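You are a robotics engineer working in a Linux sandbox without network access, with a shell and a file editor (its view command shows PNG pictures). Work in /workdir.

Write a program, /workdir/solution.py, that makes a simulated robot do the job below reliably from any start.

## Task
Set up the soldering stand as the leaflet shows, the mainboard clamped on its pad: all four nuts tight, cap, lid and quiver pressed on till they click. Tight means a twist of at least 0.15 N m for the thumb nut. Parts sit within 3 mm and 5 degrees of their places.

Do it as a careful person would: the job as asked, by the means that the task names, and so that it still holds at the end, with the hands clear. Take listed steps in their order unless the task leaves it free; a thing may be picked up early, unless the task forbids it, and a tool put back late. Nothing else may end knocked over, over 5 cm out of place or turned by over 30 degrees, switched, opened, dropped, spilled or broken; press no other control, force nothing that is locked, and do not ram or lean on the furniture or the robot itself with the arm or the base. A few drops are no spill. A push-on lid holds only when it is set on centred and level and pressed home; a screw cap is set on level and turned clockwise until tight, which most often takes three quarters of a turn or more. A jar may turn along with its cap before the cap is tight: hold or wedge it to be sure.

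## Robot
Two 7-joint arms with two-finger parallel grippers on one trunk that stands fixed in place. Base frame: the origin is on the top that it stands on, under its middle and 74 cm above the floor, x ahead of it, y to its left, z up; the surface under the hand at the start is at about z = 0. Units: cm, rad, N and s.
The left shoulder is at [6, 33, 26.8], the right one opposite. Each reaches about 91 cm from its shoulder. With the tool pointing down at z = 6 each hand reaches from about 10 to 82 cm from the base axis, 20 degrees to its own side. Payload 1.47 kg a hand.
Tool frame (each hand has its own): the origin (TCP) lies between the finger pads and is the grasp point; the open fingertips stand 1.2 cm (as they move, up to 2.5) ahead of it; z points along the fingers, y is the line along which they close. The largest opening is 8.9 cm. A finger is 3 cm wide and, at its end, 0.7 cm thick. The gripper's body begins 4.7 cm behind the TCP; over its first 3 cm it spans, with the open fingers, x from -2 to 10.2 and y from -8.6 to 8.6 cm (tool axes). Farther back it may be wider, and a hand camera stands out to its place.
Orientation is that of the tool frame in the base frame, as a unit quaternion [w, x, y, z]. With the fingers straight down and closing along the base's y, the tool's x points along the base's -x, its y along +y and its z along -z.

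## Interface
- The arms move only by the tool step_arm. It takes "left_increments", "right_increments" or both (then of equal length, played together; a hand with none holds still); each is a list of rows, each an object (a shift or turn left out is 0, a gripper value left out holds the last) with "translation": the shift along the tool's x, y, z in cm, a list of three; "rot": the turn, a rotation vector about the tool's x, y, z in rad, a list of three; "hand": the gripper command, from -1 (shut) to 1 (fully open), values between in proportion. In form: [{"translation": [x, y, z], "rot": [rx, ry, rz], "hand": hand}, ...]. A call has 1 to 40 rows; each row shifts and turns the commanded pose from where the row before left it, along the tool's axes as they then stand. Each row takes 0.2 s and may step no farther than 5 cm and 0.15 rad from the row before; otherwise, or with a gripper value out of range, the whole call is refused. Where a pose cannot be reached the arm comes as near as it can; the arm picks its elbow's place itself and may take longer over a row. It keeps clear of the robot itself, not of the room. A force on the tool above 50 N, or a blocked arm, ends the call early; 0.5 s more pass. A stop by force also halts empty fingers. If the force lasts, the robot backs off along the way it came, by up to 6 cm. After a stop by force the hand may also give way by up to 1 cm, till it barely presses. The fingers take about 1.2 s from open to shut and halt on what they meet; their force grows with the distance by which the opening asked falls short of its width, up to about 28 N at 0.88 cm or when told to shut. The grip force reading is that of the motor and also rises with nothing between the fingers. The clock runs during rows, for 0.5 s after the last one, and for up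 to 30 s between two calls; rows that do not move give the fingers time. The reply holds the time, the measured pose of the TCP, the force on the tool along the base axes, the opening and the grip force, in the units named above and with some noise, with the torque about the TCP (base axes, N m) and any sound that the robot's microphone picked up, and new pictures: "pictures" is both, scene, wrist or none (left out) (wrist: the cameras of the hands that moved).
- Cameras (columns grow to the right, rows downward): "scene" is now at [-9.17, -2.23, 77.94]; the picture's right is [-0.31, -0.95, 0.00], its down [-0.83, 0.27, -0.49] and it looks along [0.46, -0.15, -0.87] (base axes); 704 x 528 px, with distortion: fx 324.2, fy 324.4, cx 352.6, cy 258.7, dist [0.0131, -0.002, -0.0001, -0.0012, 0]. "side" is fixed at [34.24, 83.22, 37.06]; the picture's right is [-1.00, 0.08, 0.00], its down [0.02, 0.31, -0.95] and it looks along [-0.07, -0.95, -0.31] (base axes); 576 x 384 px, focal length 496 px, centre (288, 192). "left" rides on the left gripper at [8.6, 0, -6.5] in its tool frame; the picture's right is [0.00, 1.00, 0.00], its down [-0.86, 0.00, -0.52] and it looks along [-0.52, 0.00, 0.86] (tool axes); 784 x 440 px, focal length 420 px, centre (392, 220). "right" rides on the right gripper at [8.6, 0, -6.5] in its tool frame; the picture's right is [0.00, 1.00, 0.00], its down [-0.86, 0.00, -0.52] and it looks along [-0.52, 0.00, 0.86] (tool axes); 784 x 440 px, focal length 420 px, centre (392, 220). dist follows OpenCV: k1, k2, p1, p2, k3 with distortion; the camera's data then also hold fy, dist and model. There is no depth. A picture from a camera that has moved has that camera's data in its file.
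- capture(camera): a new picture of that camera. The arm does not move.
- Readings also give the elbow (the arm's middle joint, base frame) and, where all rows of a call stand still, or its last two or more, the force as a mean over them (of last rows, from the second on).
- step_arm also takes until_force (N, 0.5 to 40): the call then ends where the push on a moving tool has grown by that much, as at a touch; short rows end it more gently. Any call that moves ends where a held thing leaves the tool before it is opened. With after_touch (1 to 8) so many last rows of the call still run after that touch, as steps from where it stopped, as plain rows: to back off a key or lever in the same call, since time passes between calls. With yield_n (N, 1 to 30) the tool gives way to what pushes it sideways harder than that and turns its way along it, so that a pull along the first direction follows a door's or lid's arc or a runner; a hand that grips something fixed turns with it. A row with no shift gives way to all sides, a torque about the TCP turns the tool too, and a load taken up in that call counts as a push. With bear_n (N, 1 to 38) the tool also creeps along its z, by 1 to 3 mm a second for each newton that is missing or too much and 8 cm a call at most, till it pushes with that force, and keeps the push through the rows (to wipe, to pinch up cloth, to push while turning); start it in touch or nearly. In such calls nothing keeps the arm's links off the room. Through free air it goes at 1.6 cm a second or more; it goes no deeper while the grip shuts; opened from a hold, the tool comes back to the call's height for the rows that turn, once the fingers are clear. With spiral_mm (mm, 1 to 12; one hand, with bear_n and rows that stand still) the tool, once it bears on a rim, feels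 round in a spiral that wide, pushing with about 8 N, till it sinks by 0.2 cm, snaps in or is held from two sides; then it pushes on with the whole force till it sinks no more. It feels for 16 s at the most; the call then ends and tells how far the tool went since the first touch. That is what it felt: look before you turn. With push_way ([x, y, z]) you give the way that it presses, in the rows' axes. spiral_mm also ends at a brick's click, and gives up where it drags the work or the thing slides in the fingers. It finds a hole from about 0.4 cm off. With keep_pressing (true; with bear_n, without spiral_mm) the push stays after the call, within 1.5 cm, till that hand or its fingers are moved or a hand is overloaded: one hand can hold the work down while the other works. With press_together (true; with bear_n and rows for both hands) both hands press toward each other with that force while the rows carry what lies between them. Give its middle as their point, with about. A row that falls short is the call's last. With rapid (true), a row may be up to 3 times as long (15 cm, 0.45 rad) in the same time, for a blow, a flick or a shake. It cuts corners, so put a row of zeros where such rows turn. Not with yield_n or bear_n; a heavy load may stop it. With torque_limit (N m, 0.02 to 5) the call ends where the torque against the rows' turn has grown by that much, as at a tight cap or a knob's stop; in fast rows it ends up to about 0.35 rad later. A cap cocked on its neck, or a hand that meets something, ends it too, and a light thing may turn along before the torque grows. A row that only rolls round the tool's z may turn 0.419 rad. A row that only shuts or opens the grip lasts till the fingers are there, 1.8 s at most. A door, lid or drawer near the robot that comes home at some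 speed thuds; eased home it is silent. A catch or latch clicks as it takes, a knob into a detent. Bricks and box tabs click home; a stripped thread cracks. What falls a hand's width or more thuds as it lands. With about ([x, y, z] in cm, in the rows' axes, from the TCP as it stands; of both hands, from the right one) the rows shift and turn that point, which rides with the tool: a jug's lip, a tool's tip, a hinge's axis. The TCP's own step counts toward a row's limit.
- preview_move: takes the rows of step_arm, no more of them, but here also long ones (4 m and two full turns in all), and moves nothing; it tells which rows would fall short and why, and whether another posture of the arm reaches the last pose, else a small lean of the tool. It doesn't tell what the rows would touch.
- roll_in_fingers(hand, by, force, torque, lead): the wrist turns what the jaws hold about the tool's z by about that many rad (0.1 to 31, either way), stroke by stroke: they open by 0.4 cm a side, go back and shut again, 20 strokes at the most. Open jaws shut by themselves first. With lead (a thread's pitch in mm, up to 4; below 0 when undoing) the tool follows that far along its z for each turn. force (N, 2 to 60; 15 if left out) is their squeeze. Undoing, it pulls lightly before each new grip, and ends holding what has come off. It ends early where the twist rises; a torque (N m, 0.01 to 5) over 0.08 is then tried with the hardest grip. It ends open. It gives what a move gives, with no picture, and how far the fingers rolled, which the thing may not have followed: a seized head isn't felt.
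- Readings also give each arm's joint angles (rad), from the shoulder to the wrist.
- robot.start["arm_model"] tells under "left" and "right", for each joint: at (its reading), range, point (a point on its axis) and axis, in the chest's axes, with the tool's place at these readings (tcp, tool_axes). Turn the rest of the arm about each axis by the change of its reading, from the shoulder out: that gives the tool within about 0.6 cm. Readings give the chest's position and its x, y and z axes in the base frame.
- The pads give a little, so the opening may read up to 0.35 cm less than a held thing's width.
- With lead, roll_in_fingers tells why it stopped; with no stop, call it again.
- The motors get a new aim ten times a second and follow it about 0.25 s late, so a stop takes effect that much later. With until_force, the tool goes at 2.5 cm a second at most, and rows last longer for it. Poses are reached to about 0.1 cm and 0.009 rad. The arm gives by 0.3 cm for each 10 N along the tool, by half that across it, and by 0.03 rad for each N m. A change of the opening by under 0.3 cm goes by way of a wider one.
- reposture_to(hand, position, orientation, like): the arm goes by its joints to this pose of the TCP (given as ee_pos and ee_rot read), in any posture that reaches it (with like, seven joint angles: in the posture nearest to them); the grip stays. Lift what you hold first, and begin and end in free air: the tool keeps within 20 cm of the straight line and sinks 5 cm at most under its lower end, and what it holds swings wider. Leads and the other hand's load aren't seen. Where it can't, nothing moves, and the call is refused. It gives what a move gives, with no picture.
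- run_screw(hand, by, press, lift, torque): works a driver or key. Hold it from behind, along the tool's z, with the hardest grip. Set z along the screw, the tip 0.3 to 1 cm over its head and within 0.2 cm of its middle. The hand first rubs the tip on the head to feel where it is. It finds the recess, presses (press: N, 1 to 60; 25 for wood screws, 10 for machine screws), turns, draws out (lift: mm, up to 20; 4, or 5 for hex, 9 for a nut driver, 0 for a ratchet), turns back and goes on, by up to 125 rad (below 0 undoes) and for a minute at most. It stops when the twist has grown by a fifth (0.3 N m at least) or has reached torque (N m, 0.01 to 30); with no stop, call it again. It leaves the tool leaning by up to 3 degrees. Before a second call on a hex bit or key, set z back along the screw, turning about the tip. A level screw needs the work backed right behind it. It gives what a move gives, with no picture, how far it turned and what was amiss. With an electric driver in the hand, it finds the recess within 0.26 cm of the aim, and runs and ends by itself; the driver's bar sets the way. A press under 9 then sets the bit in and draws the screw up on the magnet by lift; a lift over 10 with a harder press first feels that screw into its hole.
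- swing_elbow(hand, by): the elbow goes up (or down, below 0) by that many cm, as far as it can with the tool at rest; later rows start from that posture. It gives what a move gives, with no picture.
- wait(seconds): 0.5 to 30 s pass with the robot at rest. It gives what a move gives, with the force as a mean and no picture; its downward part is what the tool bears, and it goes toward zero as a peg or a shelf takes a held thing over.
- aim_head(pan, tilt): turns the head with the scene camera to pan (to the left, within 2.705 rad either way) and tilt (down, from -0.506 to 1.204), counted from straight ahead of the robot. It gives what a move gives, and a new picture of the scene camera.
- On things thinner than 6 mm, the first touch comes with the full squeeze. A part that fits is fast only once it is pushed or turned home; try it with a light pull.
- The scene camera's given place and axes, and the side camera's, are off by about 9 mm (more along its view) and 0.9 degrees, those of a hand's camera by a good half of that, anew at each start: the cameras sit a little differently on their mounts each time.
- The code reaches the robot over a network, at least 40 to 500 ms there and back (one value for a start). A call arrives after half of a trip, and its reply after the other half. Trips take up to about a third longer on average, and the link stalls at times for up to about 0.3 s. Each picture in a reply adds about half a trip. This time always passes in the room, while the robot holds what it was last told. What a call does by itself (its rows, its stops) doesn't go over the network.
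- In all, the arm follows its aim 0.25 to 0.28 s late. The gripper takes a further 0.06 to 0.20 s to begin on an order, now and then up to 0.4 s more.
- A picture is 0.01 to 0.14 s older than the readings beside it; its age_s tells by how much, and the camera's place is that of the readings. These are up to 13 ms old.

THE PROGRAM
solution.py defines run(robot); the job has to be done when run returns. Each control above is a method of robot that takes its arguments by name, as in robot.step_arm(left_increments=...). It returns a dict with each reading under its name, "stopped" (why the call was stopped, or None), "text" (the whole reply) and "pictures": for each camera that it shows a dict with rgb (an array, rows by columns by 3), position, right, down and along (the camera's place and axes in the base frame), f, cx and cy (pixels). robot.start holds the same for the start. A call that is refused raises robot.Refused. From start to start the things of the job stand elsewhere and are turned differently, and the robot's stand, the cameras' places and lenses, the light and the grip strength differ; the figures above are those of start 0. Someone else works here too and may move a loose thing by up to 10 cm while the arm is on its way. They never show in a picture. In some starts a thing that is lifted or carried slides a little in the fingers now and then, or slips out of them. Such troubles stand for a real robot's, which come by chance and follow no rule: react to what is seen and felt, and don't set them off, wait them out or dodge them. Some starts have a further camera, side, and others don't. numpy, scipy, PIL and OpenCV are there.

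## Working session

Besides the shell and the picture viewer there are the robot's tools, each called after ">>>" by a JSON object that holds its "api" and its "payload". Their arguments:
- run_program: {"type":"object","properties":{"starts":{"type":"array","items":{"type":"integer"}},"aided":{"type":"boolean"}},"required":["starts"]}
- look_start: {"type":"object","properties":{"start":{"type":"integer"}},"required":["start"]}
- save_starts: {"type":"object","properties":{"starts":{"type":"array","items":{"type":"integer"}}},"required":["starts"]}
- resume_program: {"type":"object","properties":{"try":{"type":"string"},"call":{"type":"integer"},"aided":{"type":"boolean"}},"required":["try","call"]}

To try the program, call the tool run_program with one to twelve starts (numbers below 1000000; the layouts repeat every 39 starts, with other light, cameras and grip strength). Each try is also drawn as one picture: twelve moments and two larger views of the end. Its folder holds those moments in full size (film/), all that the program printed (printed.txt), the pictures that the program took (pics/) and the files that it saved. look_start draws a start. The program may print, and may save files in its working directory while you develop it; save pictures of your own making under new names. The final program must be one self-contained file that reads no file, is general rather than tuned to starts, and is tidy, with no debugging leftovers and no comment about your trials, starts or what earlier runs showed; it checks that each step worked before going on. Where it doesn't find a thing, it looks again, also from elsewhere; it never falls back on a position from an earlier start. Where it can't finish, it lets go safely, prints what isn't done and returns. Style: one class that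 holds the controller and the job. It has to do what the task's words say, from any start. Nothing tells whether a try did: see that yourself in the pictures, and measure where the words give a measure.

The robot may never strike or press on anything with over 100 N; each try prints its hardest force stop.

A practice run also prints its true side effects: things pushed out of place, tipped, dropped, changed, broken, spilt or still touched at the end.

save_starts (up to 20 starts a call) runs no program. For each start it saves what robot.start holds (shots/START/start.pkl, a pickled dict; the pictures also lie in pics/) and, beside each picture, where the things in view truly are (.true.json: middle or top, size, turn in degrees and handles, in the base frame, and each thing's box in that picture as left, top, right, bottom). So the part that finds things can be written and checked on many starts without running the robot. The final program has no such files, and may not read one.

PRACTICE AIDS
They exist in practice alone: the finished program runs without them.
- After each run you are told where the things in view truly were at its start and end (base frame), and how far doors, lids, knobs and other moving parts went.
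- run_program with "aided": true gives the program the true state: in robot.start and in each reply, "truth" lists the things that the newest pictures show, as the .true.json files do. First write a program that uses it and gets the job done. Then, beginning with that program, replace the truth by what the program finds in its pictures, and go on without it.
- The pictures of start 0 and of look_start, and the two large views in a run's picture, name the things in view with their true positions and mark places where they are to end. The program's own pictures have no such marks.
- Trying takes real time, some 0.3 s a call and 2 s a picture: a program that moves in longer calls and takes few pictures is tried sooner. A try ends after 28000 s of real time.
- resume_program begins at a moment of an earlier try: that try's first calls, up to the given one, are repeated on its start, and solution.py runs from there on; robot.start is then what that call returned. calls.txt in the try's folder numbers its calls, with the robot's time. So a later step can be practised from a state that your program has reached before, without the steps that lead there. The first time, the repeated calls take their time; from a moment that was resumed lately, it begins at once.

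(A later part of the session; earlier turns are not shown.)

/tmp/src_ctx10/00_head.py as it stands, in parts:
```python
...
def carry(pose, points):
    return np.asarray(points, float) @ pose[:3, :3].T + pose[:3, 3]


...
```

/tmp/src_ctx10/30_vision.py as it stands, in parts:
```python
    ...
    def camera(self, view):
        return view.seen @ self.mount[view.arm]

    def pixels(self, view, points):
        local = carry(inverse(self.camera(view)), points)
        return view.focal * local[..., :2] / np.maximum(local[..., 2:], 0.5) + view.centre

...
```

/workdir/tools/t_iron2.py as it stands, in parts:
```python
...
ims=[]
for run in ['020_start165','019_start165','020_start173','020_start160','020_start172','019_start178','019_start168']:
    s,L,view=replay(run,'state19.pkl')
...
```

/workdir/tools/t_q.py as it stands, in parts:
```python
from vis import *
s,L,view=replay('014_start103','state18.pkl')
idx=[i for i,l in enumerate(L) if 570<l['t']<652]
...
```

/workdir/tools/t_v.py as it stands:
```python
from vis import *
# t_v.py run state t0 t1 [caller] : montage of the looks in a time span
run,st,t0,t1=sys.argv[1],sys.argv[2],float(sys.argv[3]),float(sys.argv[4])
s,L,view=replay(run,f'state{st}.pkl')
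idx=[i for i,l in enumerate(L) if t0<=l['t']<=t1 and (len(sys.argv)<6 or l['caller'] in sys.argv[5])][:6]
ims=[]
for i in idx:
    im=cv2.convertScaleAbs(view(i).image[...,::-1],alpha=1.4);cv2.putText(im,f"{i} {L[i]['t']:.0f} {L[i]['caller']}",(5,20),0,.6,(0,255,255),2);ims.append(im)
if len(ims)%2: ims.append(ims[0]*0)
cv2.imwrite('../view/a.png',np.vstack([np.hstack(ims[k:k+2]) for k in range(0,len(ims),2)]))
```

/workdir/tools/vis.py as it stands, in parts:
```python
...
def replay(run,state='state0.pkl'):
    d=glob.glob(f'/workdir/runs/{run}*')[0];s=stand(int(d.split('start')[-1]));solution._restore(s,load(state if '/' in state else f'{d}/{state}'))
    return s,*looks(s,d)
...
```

View /workdir/view/a.png

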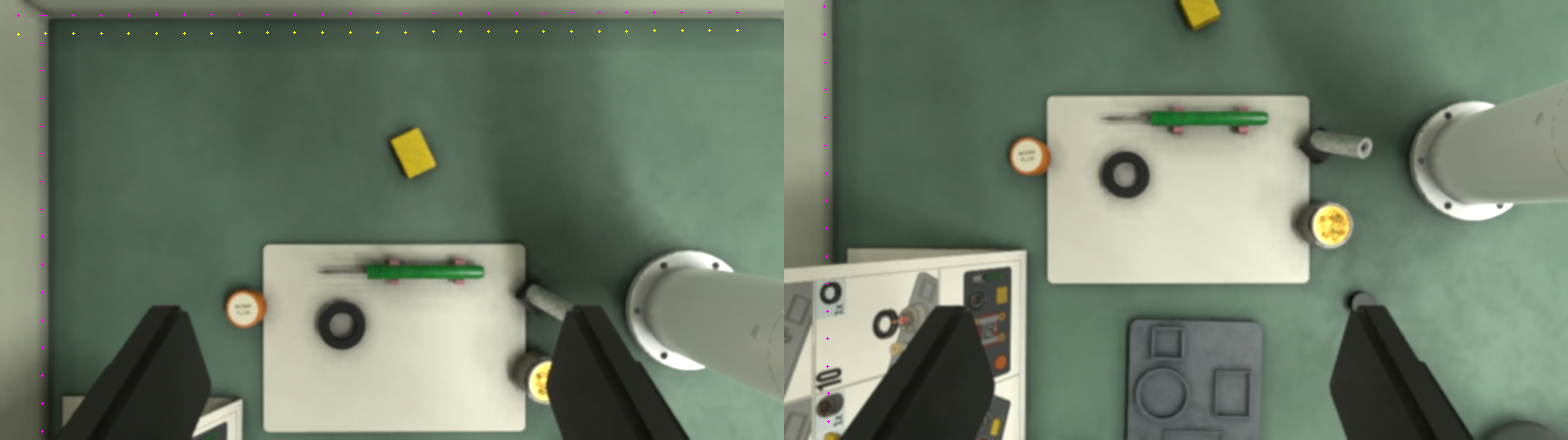

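```bash
cd /workdir/tools
cat > t_x.py <<'E'
from vis import *
ims=[]
def crop(s,v,c,r,txt):
    eye=s.camera(v)[:3,3];u=s.pixels(v,np.array(c,float));size=260
    k=size/(2*r*420/np.linalg.norm(c-eye));A=np.array([[k,0,size/2-k*u[0]],[0,k,size/2-k*u[1]]])
    im=cv2.warpAffine(cv2.convertScaleAbs(v.image[...,::-1],alpha=1.4),A,(size,size),flags=cv2.INTER_CUBIC);cv2.putText(im,txt,(2,12),0,.4,(0,255,255),1);return im
for run,ts,c in (('019_start175',(1806,1841),(52.7,-43.7,3)),('019_start170',(1911,1925),(36.5,-13.8,3)),('020_start172',(100,137),(22.6,-34.6,3))):
    s,L,view=replay(run,'state18.pkl')
    for i,l in enumerate(L):
        if ts[0]<=l['t']<=ts[1]:
            v=view(i);ims.append(crop(s,v,np.array(c) if l['caller']!='line_up' else carry(v.tool,(0,0,3)),6,f"{run[-3:]} {i} {l['caller']}"))
while len(ims)%6: ims.append(ims[0]*0)
cv2.imwrite('../view/a.png',np.vstack([np.hstack(ims[k:k+6]) for k in range(0,len(ims),6)]))
E
python3 t_x.py; sed -n '/def identify/,$p' ../src/30_vision.py
```

```text
    def identify(self, kind, views, spot, hidden, known=None):
        """The pose in which a thing of this kind fits best near a spot, and its score.

        The search is more thorough for a thing that is known to be there in some pose.
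        """
        windows = self.windows(kind, views, spot, hidden)
        if not windows:
            return frame(spot), 0.0
        guesses = self.guesses(kind, windows, spot, hidden, 3 if known is None else 5) + [known] * (known is not None)
        pose, score = max((self.judge(kind, guess, windows, hidden) for guess in guesses), key=lambda fit: fit[1])
        if known is not None and kind.lies and score > LIKELY:
            level, *tilted = self.rocked(kind, pose)
            nudged = [shifted(level, 0.12 * way) for way in spins(4)[:, :3, 0]]
            fits = [(pose, score)] + [self.judge(kind, guess, windows, hidden) for guess in [level, *tilted]]
            fits += [self.judge(kind, guess, windows, hidden, close=True) for guess in nudged + tilted]
            pose, score = max(fits, key=lambda fit: fit[1] - 0.025 * (fit[0][2, :3] @ level[2, :3] < np.cos(0.035)))
        return pose, score

    def masks(self, view, paint):
        """The pixels of each shade of a paint, and those of all its shades together."""
        masks = list(np.uint8(self.likenesses(view.colours, paint) > 0.5))
        return masks + [np.max(masks, axis=0)] * (len(masks) > 1)

    def spots(self, kind, views, hidden):
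        """Places where the views show a patch of about the kind's colour and size."""
        height = carry(kind.rests[0], kind.middle)[2]
        # A thing that has fallen may lie on the base or the pad.
        bare = np.isin(hidden["paint"], ("slate", "red")) & (kind.name in self.fallen) & (hidden["paint"] != kind.paints[0])
        found = []
        for view, mask in [(view, mask) for view in views for mask in self.masks(view, kind.paints[0])]:
            for one in joined([view.fingers, hidden[~bare]]):
                outline = self.pixels(view, rims(one[None], 9.0, every=True)[:, 0])
                cv2.fillConvexPoly(mask, cv2.convexHull(np.int32(outline)), 0)
            scale = view.focal / np.linalg.norm(self.camera(view)[2, 3] - kind.lies - height)
            mask = cv2.morphologyEx(mask, cv2.MORPH_CLOSE, np.ones((3, 3)))
            mask = cv2.morphologyEx(mask, cv2.MORPH_OPEN, np.ones((max(2, int(scale * min(0.4, kind.area / 40))),) * 2))
            for contour in cv2.findContours(mask, cv2.RETR_EXTERNAL, cv2.CHAIN_APPROX_SIMPLE)[0]:
                if cv2.contourArea(contour) < 8:
                    continue
                eye, rays = self.rays(view, cv2.convexHull(contour)[:, 0])
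                if rays[:, 2].max() > -0.2:
                    continue
                way = rays.mean(0)
                level = height + max(kind.lies, eye[2] + way[2] * ray_hits(hidden[bare], eye, way[None]).min(initial=np.inf))
                patch = cv2.moments(np.float32(eye + rays * (level - eye[2]) / rays[:, 2:])[:, :2].copy())
                ratio = patch["m00"] / kind.area
                if 0.2 < ratio < 5.0:
                    spot = np.array([patch["m10"] / patch["m00"], patch["m01"] / patch["m00"], level])
                    if self.on_bench(spot, eye):
                        found.append((abs(np.log(ratio)), spot))
        kept = []
        for _, spot in sorted(found, key=lambda entry: entry[0]):
            if all(np.linalg.norm(spot - other) > max(1.2, 0.4 * np.sqrt(kind.area)) for other in kept):
                kept.append(spot)
        return kept

    def on_bench(self, spot, eye):
        """Whether a spot seen from the eye is at this workplace, and no part of the room or the robot."""
        sight = spot + np.linspace(0, 1, 25)[:, None] * (eye - spot)
        return (self.room_gap(sight).min() > 1.0 and self.column_gap(sight).min() > 0.8
                and spot[0] > -2 and spot[1] < self.room.right + BENCH_WIDTH)

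    def find(self, kind, views, hidden, count):
        """The best few things of a kind in the views."""
        results = [self.identify(kind, views, spot, hidden) for spot in self.spots(kind, views, hidden)[:count + 10]]
        things = []
        for pose, score in sorted(results, key=lambda result: -result[1]):
            self.note("   ", kind.name, pose[:3, 3].round(1), round(np.degrees(tilt_of(pose))), round(score, 2))
            thing = SimpleNamespace(kind=kind, pose=pose, score=score, seat=None, seen=False, misses=0,
                                    shifted=False, fast=False, rolled=0.0)
            apart = all(np.linalg.norm(self.middle(thing) - self.middle(other)) > (13 if kind in TRAYS else 1.1)
                        for other in things)
            if score > LIKELY and apart and self.room_gap(carry(pose, kind.hull)).min() > -1.5:
                things.append(thing)
        return things[:count]

    @staticmethod
    def middle(thing):
        return carry(thing.pose, thing.kind.middle)

    @staticmethod
    def solids_of(things):
        return joined(placed(thing.kind.solids, thing.pose) for thing in things)
```

```bash
cd /workdir; ls; wc -l src/*; cat mk.sh; cat ex4.py; echo ----; cat ex6.py
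```

```text
build.sh
ex1.py
ex2.py
ex3.py
ex4.py
ex5.py
ex6.py
lib0.py
mk.sh
pics
runs
shots
solution.py
src
start0
tools
view
   127 src/00_head.py
   308 src/10_parts.py
   472 src/20_motion.py
   366 src/30_vision.py
   239 src/40_survey.py
   161 src/50_plan.py
   390 src/60_handle.py
    55 src/90_dev.py
  2118 total
#!/bin/bash
# mk.sh tail [state.pkl] [python line] : dev build, maybe with an embedded state
cd /workdir; cat src/90_dev.py $1 > /tmp/tail.py
if [ -n "$2" ]; then python3 -c "
import sys,zlib,base64,pickle
b=open('$2','rb').read();print('STATE=',base64.b64encode(zlib.compress(b)),file=open('/tmp/tail.py','a'));print('resume at call',pickle.loads(b)['call'])"; fi
echo "$3" >> /tmp/tail.py; ./build.sh /tmp/tail.py; python3 -c "import solution"
def run(robot):
    s=SolderingStand(robot);k=0;G=globals();failed=[]
    try:
        s.cap=s.now['t']+400
        if 'STATE' in G: _restore(s,_pickle.loads(_zlib.decompress(_b64.b64decode(STATE))))
        elif not s.prepare(): s.note('NO BASE');return
        end=s.now['t']+G.get('TCAP',2700)
        for k,seat in enumerate(SEATS):
            if any(t.seat is seat for t in s.things) or k<G.get('FIRST',0) or k in G.get('SKIP',()): continue
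            if k>G.get('LAST',99): break
            if 8<=k<12 and any(2<=j<8 for j in failed): continue
            _dump(s,f'state{k}.pkl'); s.tag=f'{k} {seat.kind.name}'; s.note('=====',s.tag)
            s.cap=min(end,s.now['t']+(800 if seat.fix=='screw' else 400))
            if not s.fill(seat): s.note('FAILED',s.tag); failed.append(k)
            if len(failed)>1: break
        _dump(s,f'state{k+1}.pkl');s.cap=s.now['t']+400
        if not G.get('NOINSPECT'): s.tag='inspect';s.note('===== inspect');s.inspect()
        for a in ARMS: s.park(a)
        s.note('RESULT undone',[x.kind.name for x in s.empty_seats()],'failed',failed)
    except TimeoutError: s.note('RESULT TIME CAP at',getattr(s,'tag',''),'failed',failed)
    finally: print(' '*3000)
----
_ins=SolderingStand.insert
def _probe(self, plan):
    if plan.seat.kind is not IRON: return _ins(self, plan)
    arm,put,R=plan.arm,plan.end@plan.hold,self.seat_pose(plan.seat)[:3,:3]
    ref={}
    def go(tag,off,stride=0.1):
        pose=shifted(put,R@np.array(off,float))
        rows=self.rows(self.aim.get(arm,self.pose(arm)),pose,stride)+[{}]*4
        self.aim[arm]=pose
        self.order('step_arm',**{arm+'_increments':rows})
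        F=np.array(self.now[arm+'_wrist_force']);T=np.array(self.now[arm+'_wrist_torque'])
        tip=self.pose(arm)@inverse(plan.hold)
        h=self.now.get('heard') or ''
        self.note('P',tag,np.round(off,2),'tip',((tip-plan.end)[:3,3]@R).round(2),'F',(F@R).round(1),'T',(T@R).round(3),h)
        return h
    for d in np.arange(6.1,0.8,-0.25):
        if 'pop' in go('in',(0,0,d)): break
    else:
        for way in ((1,0),(-1,0),(0,1),(0,-1)):
            for k in np.arange(0.05,0.7,0.05):
                h=go('side',(way[0]*k,way[1]*k,d))
                if 'pop' in h: break
            go('mid',(0,0,d))
    self.play(arm,[{}],pictures='both')
    return True
SolderingStand.insert=_probe
_fill=SolderingStand.fill
def _fill2(self,seat):
    if seat.kind is IRON:
        tube=self.seat_pose(seat)
        for arm in self.arms_for(tube[:3,3]):
            done=False
            for yaw in np.radians([0,180,90,-90]):
                cam=tube@frame((0,0,5.4+13))@frame(turn=(0,0,yaw))@frame(turn=(np.pi,0,0))@frame(turn=(-.15,0,0))
                pose=cam@inverse(CAMERA_MOUNT)
                if self.hand_gap([pose],OPEN,self.obstacles(near=tube[:3,3])).min()>1.5 and self.posture(arm,[self.overhead(arm,pose),pose])[1]>.8:
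                    self.tag='tube';done=bool(self.views_from(arm,[pose]));self.tag='19 iron'
                    if done:break
            if done:break
    return _fill(self,seat)
SolderingStand.fill=_fill2
```

```bash
cd /workdir; cat src/60_handle*
```

```text
    # ------------------------------------------------------- taking and putting

    def follow(self, thing, view):
        """Refit a resting thing's place and turn on one picture; tells whether it shows there."""
        kind = thing.kind
        weights = np.array([0, 0, 1e3 if kind is BASE else 1e5, 1e7, 1e7, 0])
        nudges = (0.45 if kind is BASE else 0.3) * np.array([(1, 0, 0, 0), (-1, 0, 0, 0), (0, 1, 0, 0), (0, -1, 0, 0)])
        pose, met = self.refit(kind, view, self.others(thing), (thing.pose, np.eye(4), weights), nudges)
        self.note("follow", kind.name, (pose - thing.pose)[:3, 3].round(2), round(yaw_of(pose @ inverse(thing.pose)), 3), round(met, 2))
        still = np.abs(pose - thing.pose)[:3, 3].max() < 0.12 and abs(yaw_of(pose @ inverse(thing.pose))) < 0.01
        if met < (0.42 if kind is not BASE else 0.3 if still else 0.45):
            return False
        self.relocate(thing, pose)
        return True

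    def follow_hold(self, thing, plan, view, fresh=False):
        """Refit how a part sits between the fingers.

        Freshly gripped it is still at the height where it lay; later on it may have slid, mostly along the fingers.
        """
        kind, expected = thing.kind, view.tool @ inverse(plan.hold)

        def search(weights, nudges, enough):
            return self.refit(kind, view, NOTHING, (expected, view.tool, np.array(weights)), nudges, enough)

        if fresh:
            nudges = [(0, y, 0, turn) for y in (0, 0.2, -0.2) for turn in (0, 0.06, -0.06) if kind.fold]
            pose, met = search([1e2, 2e3, 1e5, 1e5, 2e4, 1e3], nudges + [(0.3, 0, 0, 0), (-0.3, 0, 0, 0)], 0.68)
            plan.met = met
        else:
            pose, met = search([1e4, 2e3, 1e2, 1e5, 1e4, 1e3], [(0, 0, z, 0) for z in (0.3, 0.6, 0.9)], plan.met - 0.08)
            if met < plan.met - 0.12:
                wide = search([30, 2e3, 30, 1e5, 3e2, 1e3], list(product((0, 0.4, -0.4), [0], (0, 0.4, 0.8), [0])), plan.met)
                pose, met = wide if wide[1] > met + 0.1 else (pose, met)
        self.note("hold", kind.name, carry(inverse(view.tool) @ pose, kind.middle).round(2), 'change', (carry(inverse(view.tool) @ pose, kind.middle) - carry(inverse(plan.hold), kind.middle)).round(2), turn_of(inverse(view.tool) @ pose @ inverse(expected) @ view.tool).round(3), round(met, 2))
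        if met > 0.35:
            plan.hold = inverse(pose) @ view.tool
        thing.pose = view.tool @ inverse(plan.hold)
        self.load[plan.arm] = carry(inverse(plan.hold), kind.hull[::3])
        return met > 0.35

    def lower(self, arm, pose, force=3.0, stride=0.12):
        """Go gently to a pose, or till something is touched; gives what is left of the way."""
        self.move(arm, pose, stride, until_force=force)
        return pose[:3, 3] - self.pose(arm)[:3, 3]

    def push(self, arm, shift, force, stride=0.12):
        """Go gently by a shift from where the tool is, or till the hand meets a force."""
        self.aim = {}
        self.lower(arm, shifted(self.pose(arm), shift), force, stride)

    def unload(self, arm):
        self.load[arm], self.held = np.zeros((0, 3)), None

    def let_go(self, arm, width, way=UP):
        self.grip(arm, width)
        self.unload(arm)
        self.move(arm, shifted(self.pose(arm), way * HOVER), 1.0, pictures="wrist")

    def hover_over(self, thing, plan):
        """Bring the hand over a part, ready to take it as planned; tells whether it got there."""
        pick = plan.start @ plan.hold
        plan.way = unit(UP - pick[:3, 1] * pick[2, 1])
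        self.grip(plan.arm, plan.opening)
        return self.travel(plan.arm, shifted(pick, plan.way * HOVER), pick, pictures="wrist")

    def seize(self, thing, plan):
        """Grip a part from above it; tells whether it is between the fingers."""
        arm, thing.pose, pick = plan.arm, plan.start, plan.start @ plan.hold
        if not self.follow(thing, self.look(arm)):
            return False
        if not self.close_on(thing, plan):
            self.shunned.append((arm, pick))
            self.let_go(arm, plan.opening, plan.way)
            return False
        view = self.look(arm)
        hand = inverse(view.tool) @ thing.pose
        gripped = UP * carry(plan.hold, UP * fingertip(plan.width))[2]
        plan.hold = inverse(shifted(hand, (0, -carry(hand, gripped)[1], 0)))
        self.follow_hold(thing, plan, view, fresh=True)
        self.held, self.grasp, plan.pick = thing, plan, self.pose(arm)
        return True

    def lift(self, plan):
        """Lift a gripped part, or let it be if it resists; tells whether it came."""
        arm = plan.arm
        self.lower(arm, shifted(plan.pick, plan.way * HOVER), 9.0, 0.45)
        if self.now["stopped"] and self.held and (self.pose(arm) - plan.pick)[2, 3] < HOVER - 1:
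            self.lower(arm, plan.pick)
            self.let_go(arm, plan.opening, plan.way)
        return bool(self.held)

    def close_on(self, thing, plan):
        """Lower the open fingers round a part and shut them; tells whether it is between them."""
        arm, way, pick = plan.arm, plan.way, thing.pose @ plan.hold
        self.lower(arm, shifted(pick, way * 1.4), 4.0, 0.5)
        if self.now["stopped"]:
            return False
        short = -self.lower(arm, pick) @ way
        if short > 0.06 and not self.now["stopped"]:
            self.push(arm, -way * short, 3.0)
        if (self.pose(arm) - pick)[:3, 3] @ way > 0.35:
            return False
        self.grip(arm, 0.0, pictures="wrist")
        # Fingers that bear on something as they shut have ridden up on the part.
        give = 0.15 if self.now[arm + "_wrist_force"][2] > 3.0 else 0.5
        return plan.width - give < self.width(arm) < plan.width + 0.4

    def set_down(self, thing, plan, put):
        """Carry a held part to a pose of the tool at which it stands on the bench, and leave it there."""
        arm = plan.arm
        if self.travel(arm, shifted(put, UP * 1.5), put) and self.held:
            self.lower(arm, shifted(put, UP * -0.4), 2.0)
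            self.leave(thing, plan)

    def leave(self, thing, plan):
        if self.held:
            thing.pose = self.pose(plan.arm) @ inverse(plan.hold)
        self.let_go(plan.arm, plan.width + 0.8)

    def free_hand(self, thing, plan):
        """Put down a part that is still held: where it came from, on the bare mat, or else right below."""
        if not self.held:
            return
        arm, lowest = plan.arm, carry(plan.pick @ inverse(plan.hold), thing.kind.hull)[:, 2].min()
        lowered = shifted(plan.pick, -np.r_[plan.pick[:2, 3], lowest])
        for put in [plan.pick] + [shifted(turn @ lowered, spot) for spot in self.free_spots(thing, [arm]) for turn in spins(4)]:
            if self.held:
                self.set_down(thing, plan, put)
        if self.held:
            self.push(arm, -UP * self.pose(arm)[2, 3], 3.0, 0.4)
            self.leave(thing, plan)

    # ------------------------------------------------------ seating and fastening

    def line_up(self, thing, plan):
        """Bring a held part over its seat and sight both; tells whether it is ready to go in."""
        arm, seat = plan.arm, plan.seat
        for _ in range(3):
            put = plan.end @ plan.hold
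            there = self.travel(arm, shifted(put, self.lead_in(seat)), put, pictures="wrist")
            view = there and self.look(arm)
            if not self.held:
                return False
            if there:
                end = inverse(self.base.pose) @ plan.end
                if not self.follow_hold(thing, plan, view):
                    return False
                if not self.follow(self.base, view) and not self.base_checked:
                    self.base.seen = False
                    return False
                plan.end = self.base.pose @ end
                if np.isfinite(self.put_costs(thing, seat, (plan.end @ plan.hold)[None], plan.width, -0.15)[0]):
                    return True
            plan.end = self.best_end(thing, seat, arm, plan.width, plan.hold, -0.15)[1]
            if plan.end is None:
                return False
        return False

    def insert(self, plan):
        """Feel a part that is lined up into its seat, as far as it goes freely; tells whether it went in."""
        arm, seat, put, way = plan.arm, plan.seat, plan.end @ plan.hold, plan.end[:3, 2]
        slack = seat.drop + {None: 0.13, "click": 0.35, "screw": seat.entry + 0.2}[seat.fix]

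        def short():
            self.note("   short", (self.pose(arm) - put)[:3, 3].round(2), self.now[arm + "_wrist_force"], str(self.now["stopped"])[26:70], self.now.get("heard") or "")
            return (self.pose(arm) - put)[:3, 3] @ way

        self.lower(arm, shifted(put, way * (seat.entry + 0.5)), 4.0, 0.3)
        if not self.now["stopped"]:
            self.lower(arm, shifted(put, way * seat.stop), stride=0.12 if seat.entry < 3 else 0.2)
        left = short()
        for feel in (False, True, False):
            if not self.held or left > seat.entry + 0.4:
                return False
            if feel and (left > slack or seat.fix == "screw"):
                self.play(arm, [{}] * 3, bear_n=8.0, spiral_mm=3.5, push_way=(-way @ self.pose(arm)[:3, :3]).tolist())
                left = short()
            elif left > slack:
                self.push(arm, -way * (left + 0.5), 7.0)
                left = short()
        return bool(self.held) and (seat.entry - 0.45 if seat.fix == "screw" else -0.6) < left <= slack

    def clicked(self):
        return bool(self.sounds) and any(word in self.sounds[-1] for word in ("snap", "click"))

    def press_home(self, plan):
        """Press a held part that is in its seat till it clicks."""
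        for force in (12.0, 17.0, 22.0):
            if not self.clicked():
                self.push(plan.arm, -plan.end[:3, 2] * (0.5 + force / 25), force, 0.08)
                self.note("   pressed", force, (self.pose(plan.arm) - plan.end @ plan.hold)[:3, 3].round(2), self.now[plan.arm + "_wrist_force"], str(self.now["stopped"])[26:70], self.sounds)
        return self.clicked()

    def roll(self, thing, plan, by, **options):
        """Turn a nut in the fingers; gives how far, and why that stopped.

        Rolling swings the elbow round, for which there is no room near the shoulder:
        there the arm makes one short stroke and goes back to the posture it began in.
        """
        arm, way = plan.arm, float(np.sign(by))
        start = self.tool_at(arm, plan.posture)
        near = self.span(arm, start) < ROLL_SPAN
        self.order("roll_in_fingers", hand=arm, by=way * SHORT_STROKE if near else by, lead=way * NUT_PITCH, **options)
        stroke, stopped = abs(self.now.get("fingers rolled", 0.0)), self.now["stopped"] or ""
        thing.rolled += way * stroke
        self.note("   rolled", stroke, (self.pose(arm) - plan.end @ plan.hold)[:3, 3].round(2), stopped[:20], self.now.get("heard") or "", self.joints(arm).round(2), self.now.get("strokes"))
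        if near and self.held:
            sunk = (thing.rolled - plan.rolled) * NUT_PITCH / (20 * np.pi)
            joints = self.solve(arm, shifted(start, -UP * sunk), plan.posture)
            self.swing(arm, plan.posture if joints is None else joints)
            self.note("     back", (self.pose(arm) - plan.end @ plan.hold)[:3, 3].round(2), self.now["stopped"], self.now[arm + "_wrist_force"])
        return stroke, stopped

    def screw_down(self, thing, plan):
        """Run a held nut down its stud and tighten it; one that jams early is run off again."""
        plan.posture, plan.rolled, stops = self.joints(plan.arm), thing.rolled, 0
        while stops < 2 and thing.rolled - plan.rolled < 2 * NUT_RUN:
            stroke, stopped = self.roll(thing, plan, 31.0, force=15.0, torque=NUT_TORQUE)
            tight = "twist" in stopped
            if not tight and (stopped or stroke < 0.5):
                return False
            stops = stops + 1 if tight and (stops == 0 or stroke < 0.6) else int(tight)
        jammed = stops > 0 and thing.rolled < 0.6 * NUT_RUN
        while jammed and thing.rolled > 0 and self.roll(thing, plan, -12.0, force=25.0)[0] > 0.5:
            thing.rolled = max(0.0, thing.rolled)
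        return stops > 0 and not jammed

    def sits(self, thing, seat, view):
        """Whether a part shows at its seat: in one picture or, failing that, in two more."""
        expected = thing.pose
        for _ in range(2):
            off = inverse(expected) @ thing.pose if self.follow(thing, view) else None
            if off is not None and np.linalg.norm(off[:3, 3]) < 0.2 + thing.kind.play and np.linalg.norm(turn_of(off)) < 0.06:
                return True
            thing.pose = expected
            end = inverse(self.base.pose) @ expected
            if not self.follow(self.base, view):
                break
            thing.pose = expected = self.base.pose @ end
        return self.examine(thing, self.views_on(self.middle(thing), thing))

    def examine(self, thing, views):
        """Whether some views show a part within the job's tolerance of where it is believed to be."""
        kind, end = thing.kind, inverse(self.base.pose) @ thing.pose
        level = self.base.pose, np.eye(4), np.array([0, 0, 0, 1e6, 1e6, 0])
        pose, met = self.fit(BASE, self.base.pose, views, self.others(self.base), (0.5, 0.3, 0.15, 0.1), level)
        self.base.seen = met > 0.5
        if self.base.seen:
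            self.relocate(self.base, pose)
        expected = self.base.pose @ end
        loose = expected, np.eye(4), np.array([10, 10, 10, 2e3, 2e3, 10])
        reaches = (0.4 + kind.play, 0.25 + kind.play / 2, 0.15, 0.1, 0.07)
        thing.pose, met = self.fit(kind, expected, views, self.others(thing), reaches, loose)
        off = np.linalg.norm(carry(thing.pose, kind.middle) - carry(expected, kind.middle))
        turned = np.linalg.norm(turn_of(inverse(expected) @ thing.pose))
        self.note("examine", kind.name, (carry(thing.pose, kind.middle) - carry(expected, kind.middle)).round(2), round(np.degrees(turned), 1), round(met, 2))
        return met > 0.42 and off < 0.3 + kind.play and turned < 0.1 + kind.play / 10

    def bring_in(self, thing, plan):
        """Carry a held part to its seat and put it in; tells whether it went in."""
        for _ in range(3):
            if not self.line_up(thing, plan):
                return False
            if self.insert(plan):
                return True
            if not self.held:
                return False
            self.lower(plan.arm, shifted(plan.end @ plan.hold, self.lead_in(plan.seat)), 9.0, 0.4)
            self.shunned.append((plan.arm, plan.end @ plan.hold))
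            other = self.best_end(thing, plan.seat, plan.arm, plan.width, plan.hold, -0.15)[1]
            plan.end = plan.end if other is None else other
        return False

    def finish(self, thing, plan):
        """Fasten a held part that is in its seat, and let go; tells whether it sits."""
        arm, seat = plan.arm, plan.seat
        thing.fast = self.press_home(plan) if seat.fix == "click" else self.screw_down(thing, plan) if seat.fix else False
        if thing.kind is IRON:
            self.skyline = 19.5
        self.let_go(arm, plan.width + 0.8, -self.pose(arm)[:3, 2] if thing.kind is IRON else UP)
        thing.pose = plan.end
        return self.sits(thing, seat, self.look(arm)) and (thing.fast or not seat.fix)

    def off_seat(self, thing, seat):
        """How far a part's middle is beside and above its seat, and by what angle it is turned from it."""
        offs = inverse(self.seat_pose(seat)) @ thing.pose @ thing.kind.same
        turns = [np.linalg.norm(turn_of(off)) if thing.kind.fold else tilt_of(off) for off in offs]
        shift = carry(offs[np.argmin(turns)], thing.kind.middle) - thing.kind.middle
        return np.linalg.norm(shift[:2]), shift[2], min(turns)

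    # ------------------------------------------------------------------ the job

    def prepare(self):
        """Get to know the room, the cameras and where everything lies; tells whether the base was found."""
        for arm in ARMS:
            self.park(arm)
        self.measure_room()
        for aside in SWEEPS:
            views = self.sweep(aside)
            self.map_mat(views)
            self.things = self.find(BASE, views, NOTHING, 1)
            if self.things:
                self.base = self.things[0]
                self.base.seen = True
                for arm in ARMS:
                    if arm not in self.calibrated:
                        self.calibrate(arm)
            if len(self.calibrated) == 2 or (self.things and self.calibrated and aside == SWEEPS[-1]):
                self.take_stock(views)
                return True
        return False

    def fill(self, seat):
        """Bring a part into a seat, by way of the bare mat if it lies awkwardly; tells whether that worked."""
        self.base_checked = False
        # Past the iron the hand's camera sees little of the base, so the base is looked at beforehand.
        self.base.seen &= seat.kind is not IRON
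        for _ in range(8):
            if not self.base.seen:
                self.base_checked = self.find_base()
            thing = self.seek(seat) if self.base.seen else None
            if thing is None:
                return False
            if self.attempt(thing, seat):
                turn = yaw_of(inverse(self.seat_pose(seat)) @ thing.pose)
                thing.pose, thing.seat = self.seat_pose(seat) @ frame(turn=UP * turn), seat
                return True
        return False

    def set_out(self, thing, seat, entered):
        """Bring a hand over a part by the best plan that the arm turns out to manage; gives the plan, or None."""
        for _ in range(4):
            plan = self.plan_direct(thing, seat)
            if not entered and (plan is None or (plan.cost > 4.5 and not thing.shifted and seat.kind is not IRON)):
                plan, thing.shifted = self.plan_detour(thing, seat) or plan, True
            self.note("plan", seat.kind.name, *(() if plan is None else (plan.arm, 'direct' if plan.seat else 'detour', round(plan.cost, 2), inverse(plan.hold)[:3, 3].round(2), 'lean', round(np.degrees(np.pi - tilt_of(plan.hold))), 'slants', [round(np.degrees(np.pi - tilt_of(p @ plan.hold))) for p in (plan.start, plan.end)], 'to', plan.end[:3, 3].round(1), round(np.degrees(tilt_of(plan.end))), 'entered' * bool(entered))))
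            if plan is None:
                self.check_neighbours(thing)
            if plan is None or self.hover_over(thing, plan):
                return plan
        return None

    def attempt(self, thing, seat):
        """Take the next step with a part that has just been found; tells whether it now sits in its seat."""
        beside, above, turned = self.off_seat(thing, seat)
        play = thing.kind.play
        if np.hypot(beside, above) < 0.27 + play and turned < 0.08 + play / 10 and (thing.fast or not seat.fix):
            return True
        entered = seat.fix and beside < 0.3 and above < seat.entry + 0.1 and turned < 0.12
        thing.misses += 1
        plan = self.set_out(thing, seat, entered)
        if plan is None or not self.seize(thing, plan):
            return False
        self.sounds = []
        if entered:
            plan.end = self.seat_pose(seat) @ frame(turn=UP * yaw_of(inverse(self.seat_pose(seat)) @ thing.pose))
            return self.finish(thing, plan)
        if self.lift(plan):
            if plan.seat is None:
                thing.misses -= 1
                self.set_down(thing, plan, plan.end @ plan.hold)
            elif self.bring_in(thing, plan):
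                return self.finish(thing, plan)
        self.free_hand(thing, plan)
        return False

    def inspect(self):
        """Look over the stand; a part that does not show in its seat counts as loose again."""
        views = self.views_on(self.middle(self.base), self.base, 27.0)
        for thing in [thing for thing in self.things if thing.seat and thing.kind not in (PAD, SPACER)]:
            pose = inverse(self.base.pose) @ thing.pose
            if not self.examine(thing, views):
                thing.pose = self.base.pose @ pose
                if not self.examine(thing, self.views_on(self.middle(thing), thing)):
                    thing.seat = None

    def empty_seats(self):
        return [seat for seat in SEATS if not any(thing.seat is seat for thing in self.things)]

    def work(self):
        """Do the whole job, in the leaflet's order, and tell what is left undone."""
        if self.prepare() and all(self.fill(seat) for seat in SEATS):
            self.inspect()
            all(self.fill(seat) for seat in self.empty_seats())
        for arm in ARMS:
            self.park(arm)
        undone = [seat.kind.name for seat in self.empty_seats()]
        print("Not done: " + ", ".join(undone) if undone else "The stand is set up.")
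```

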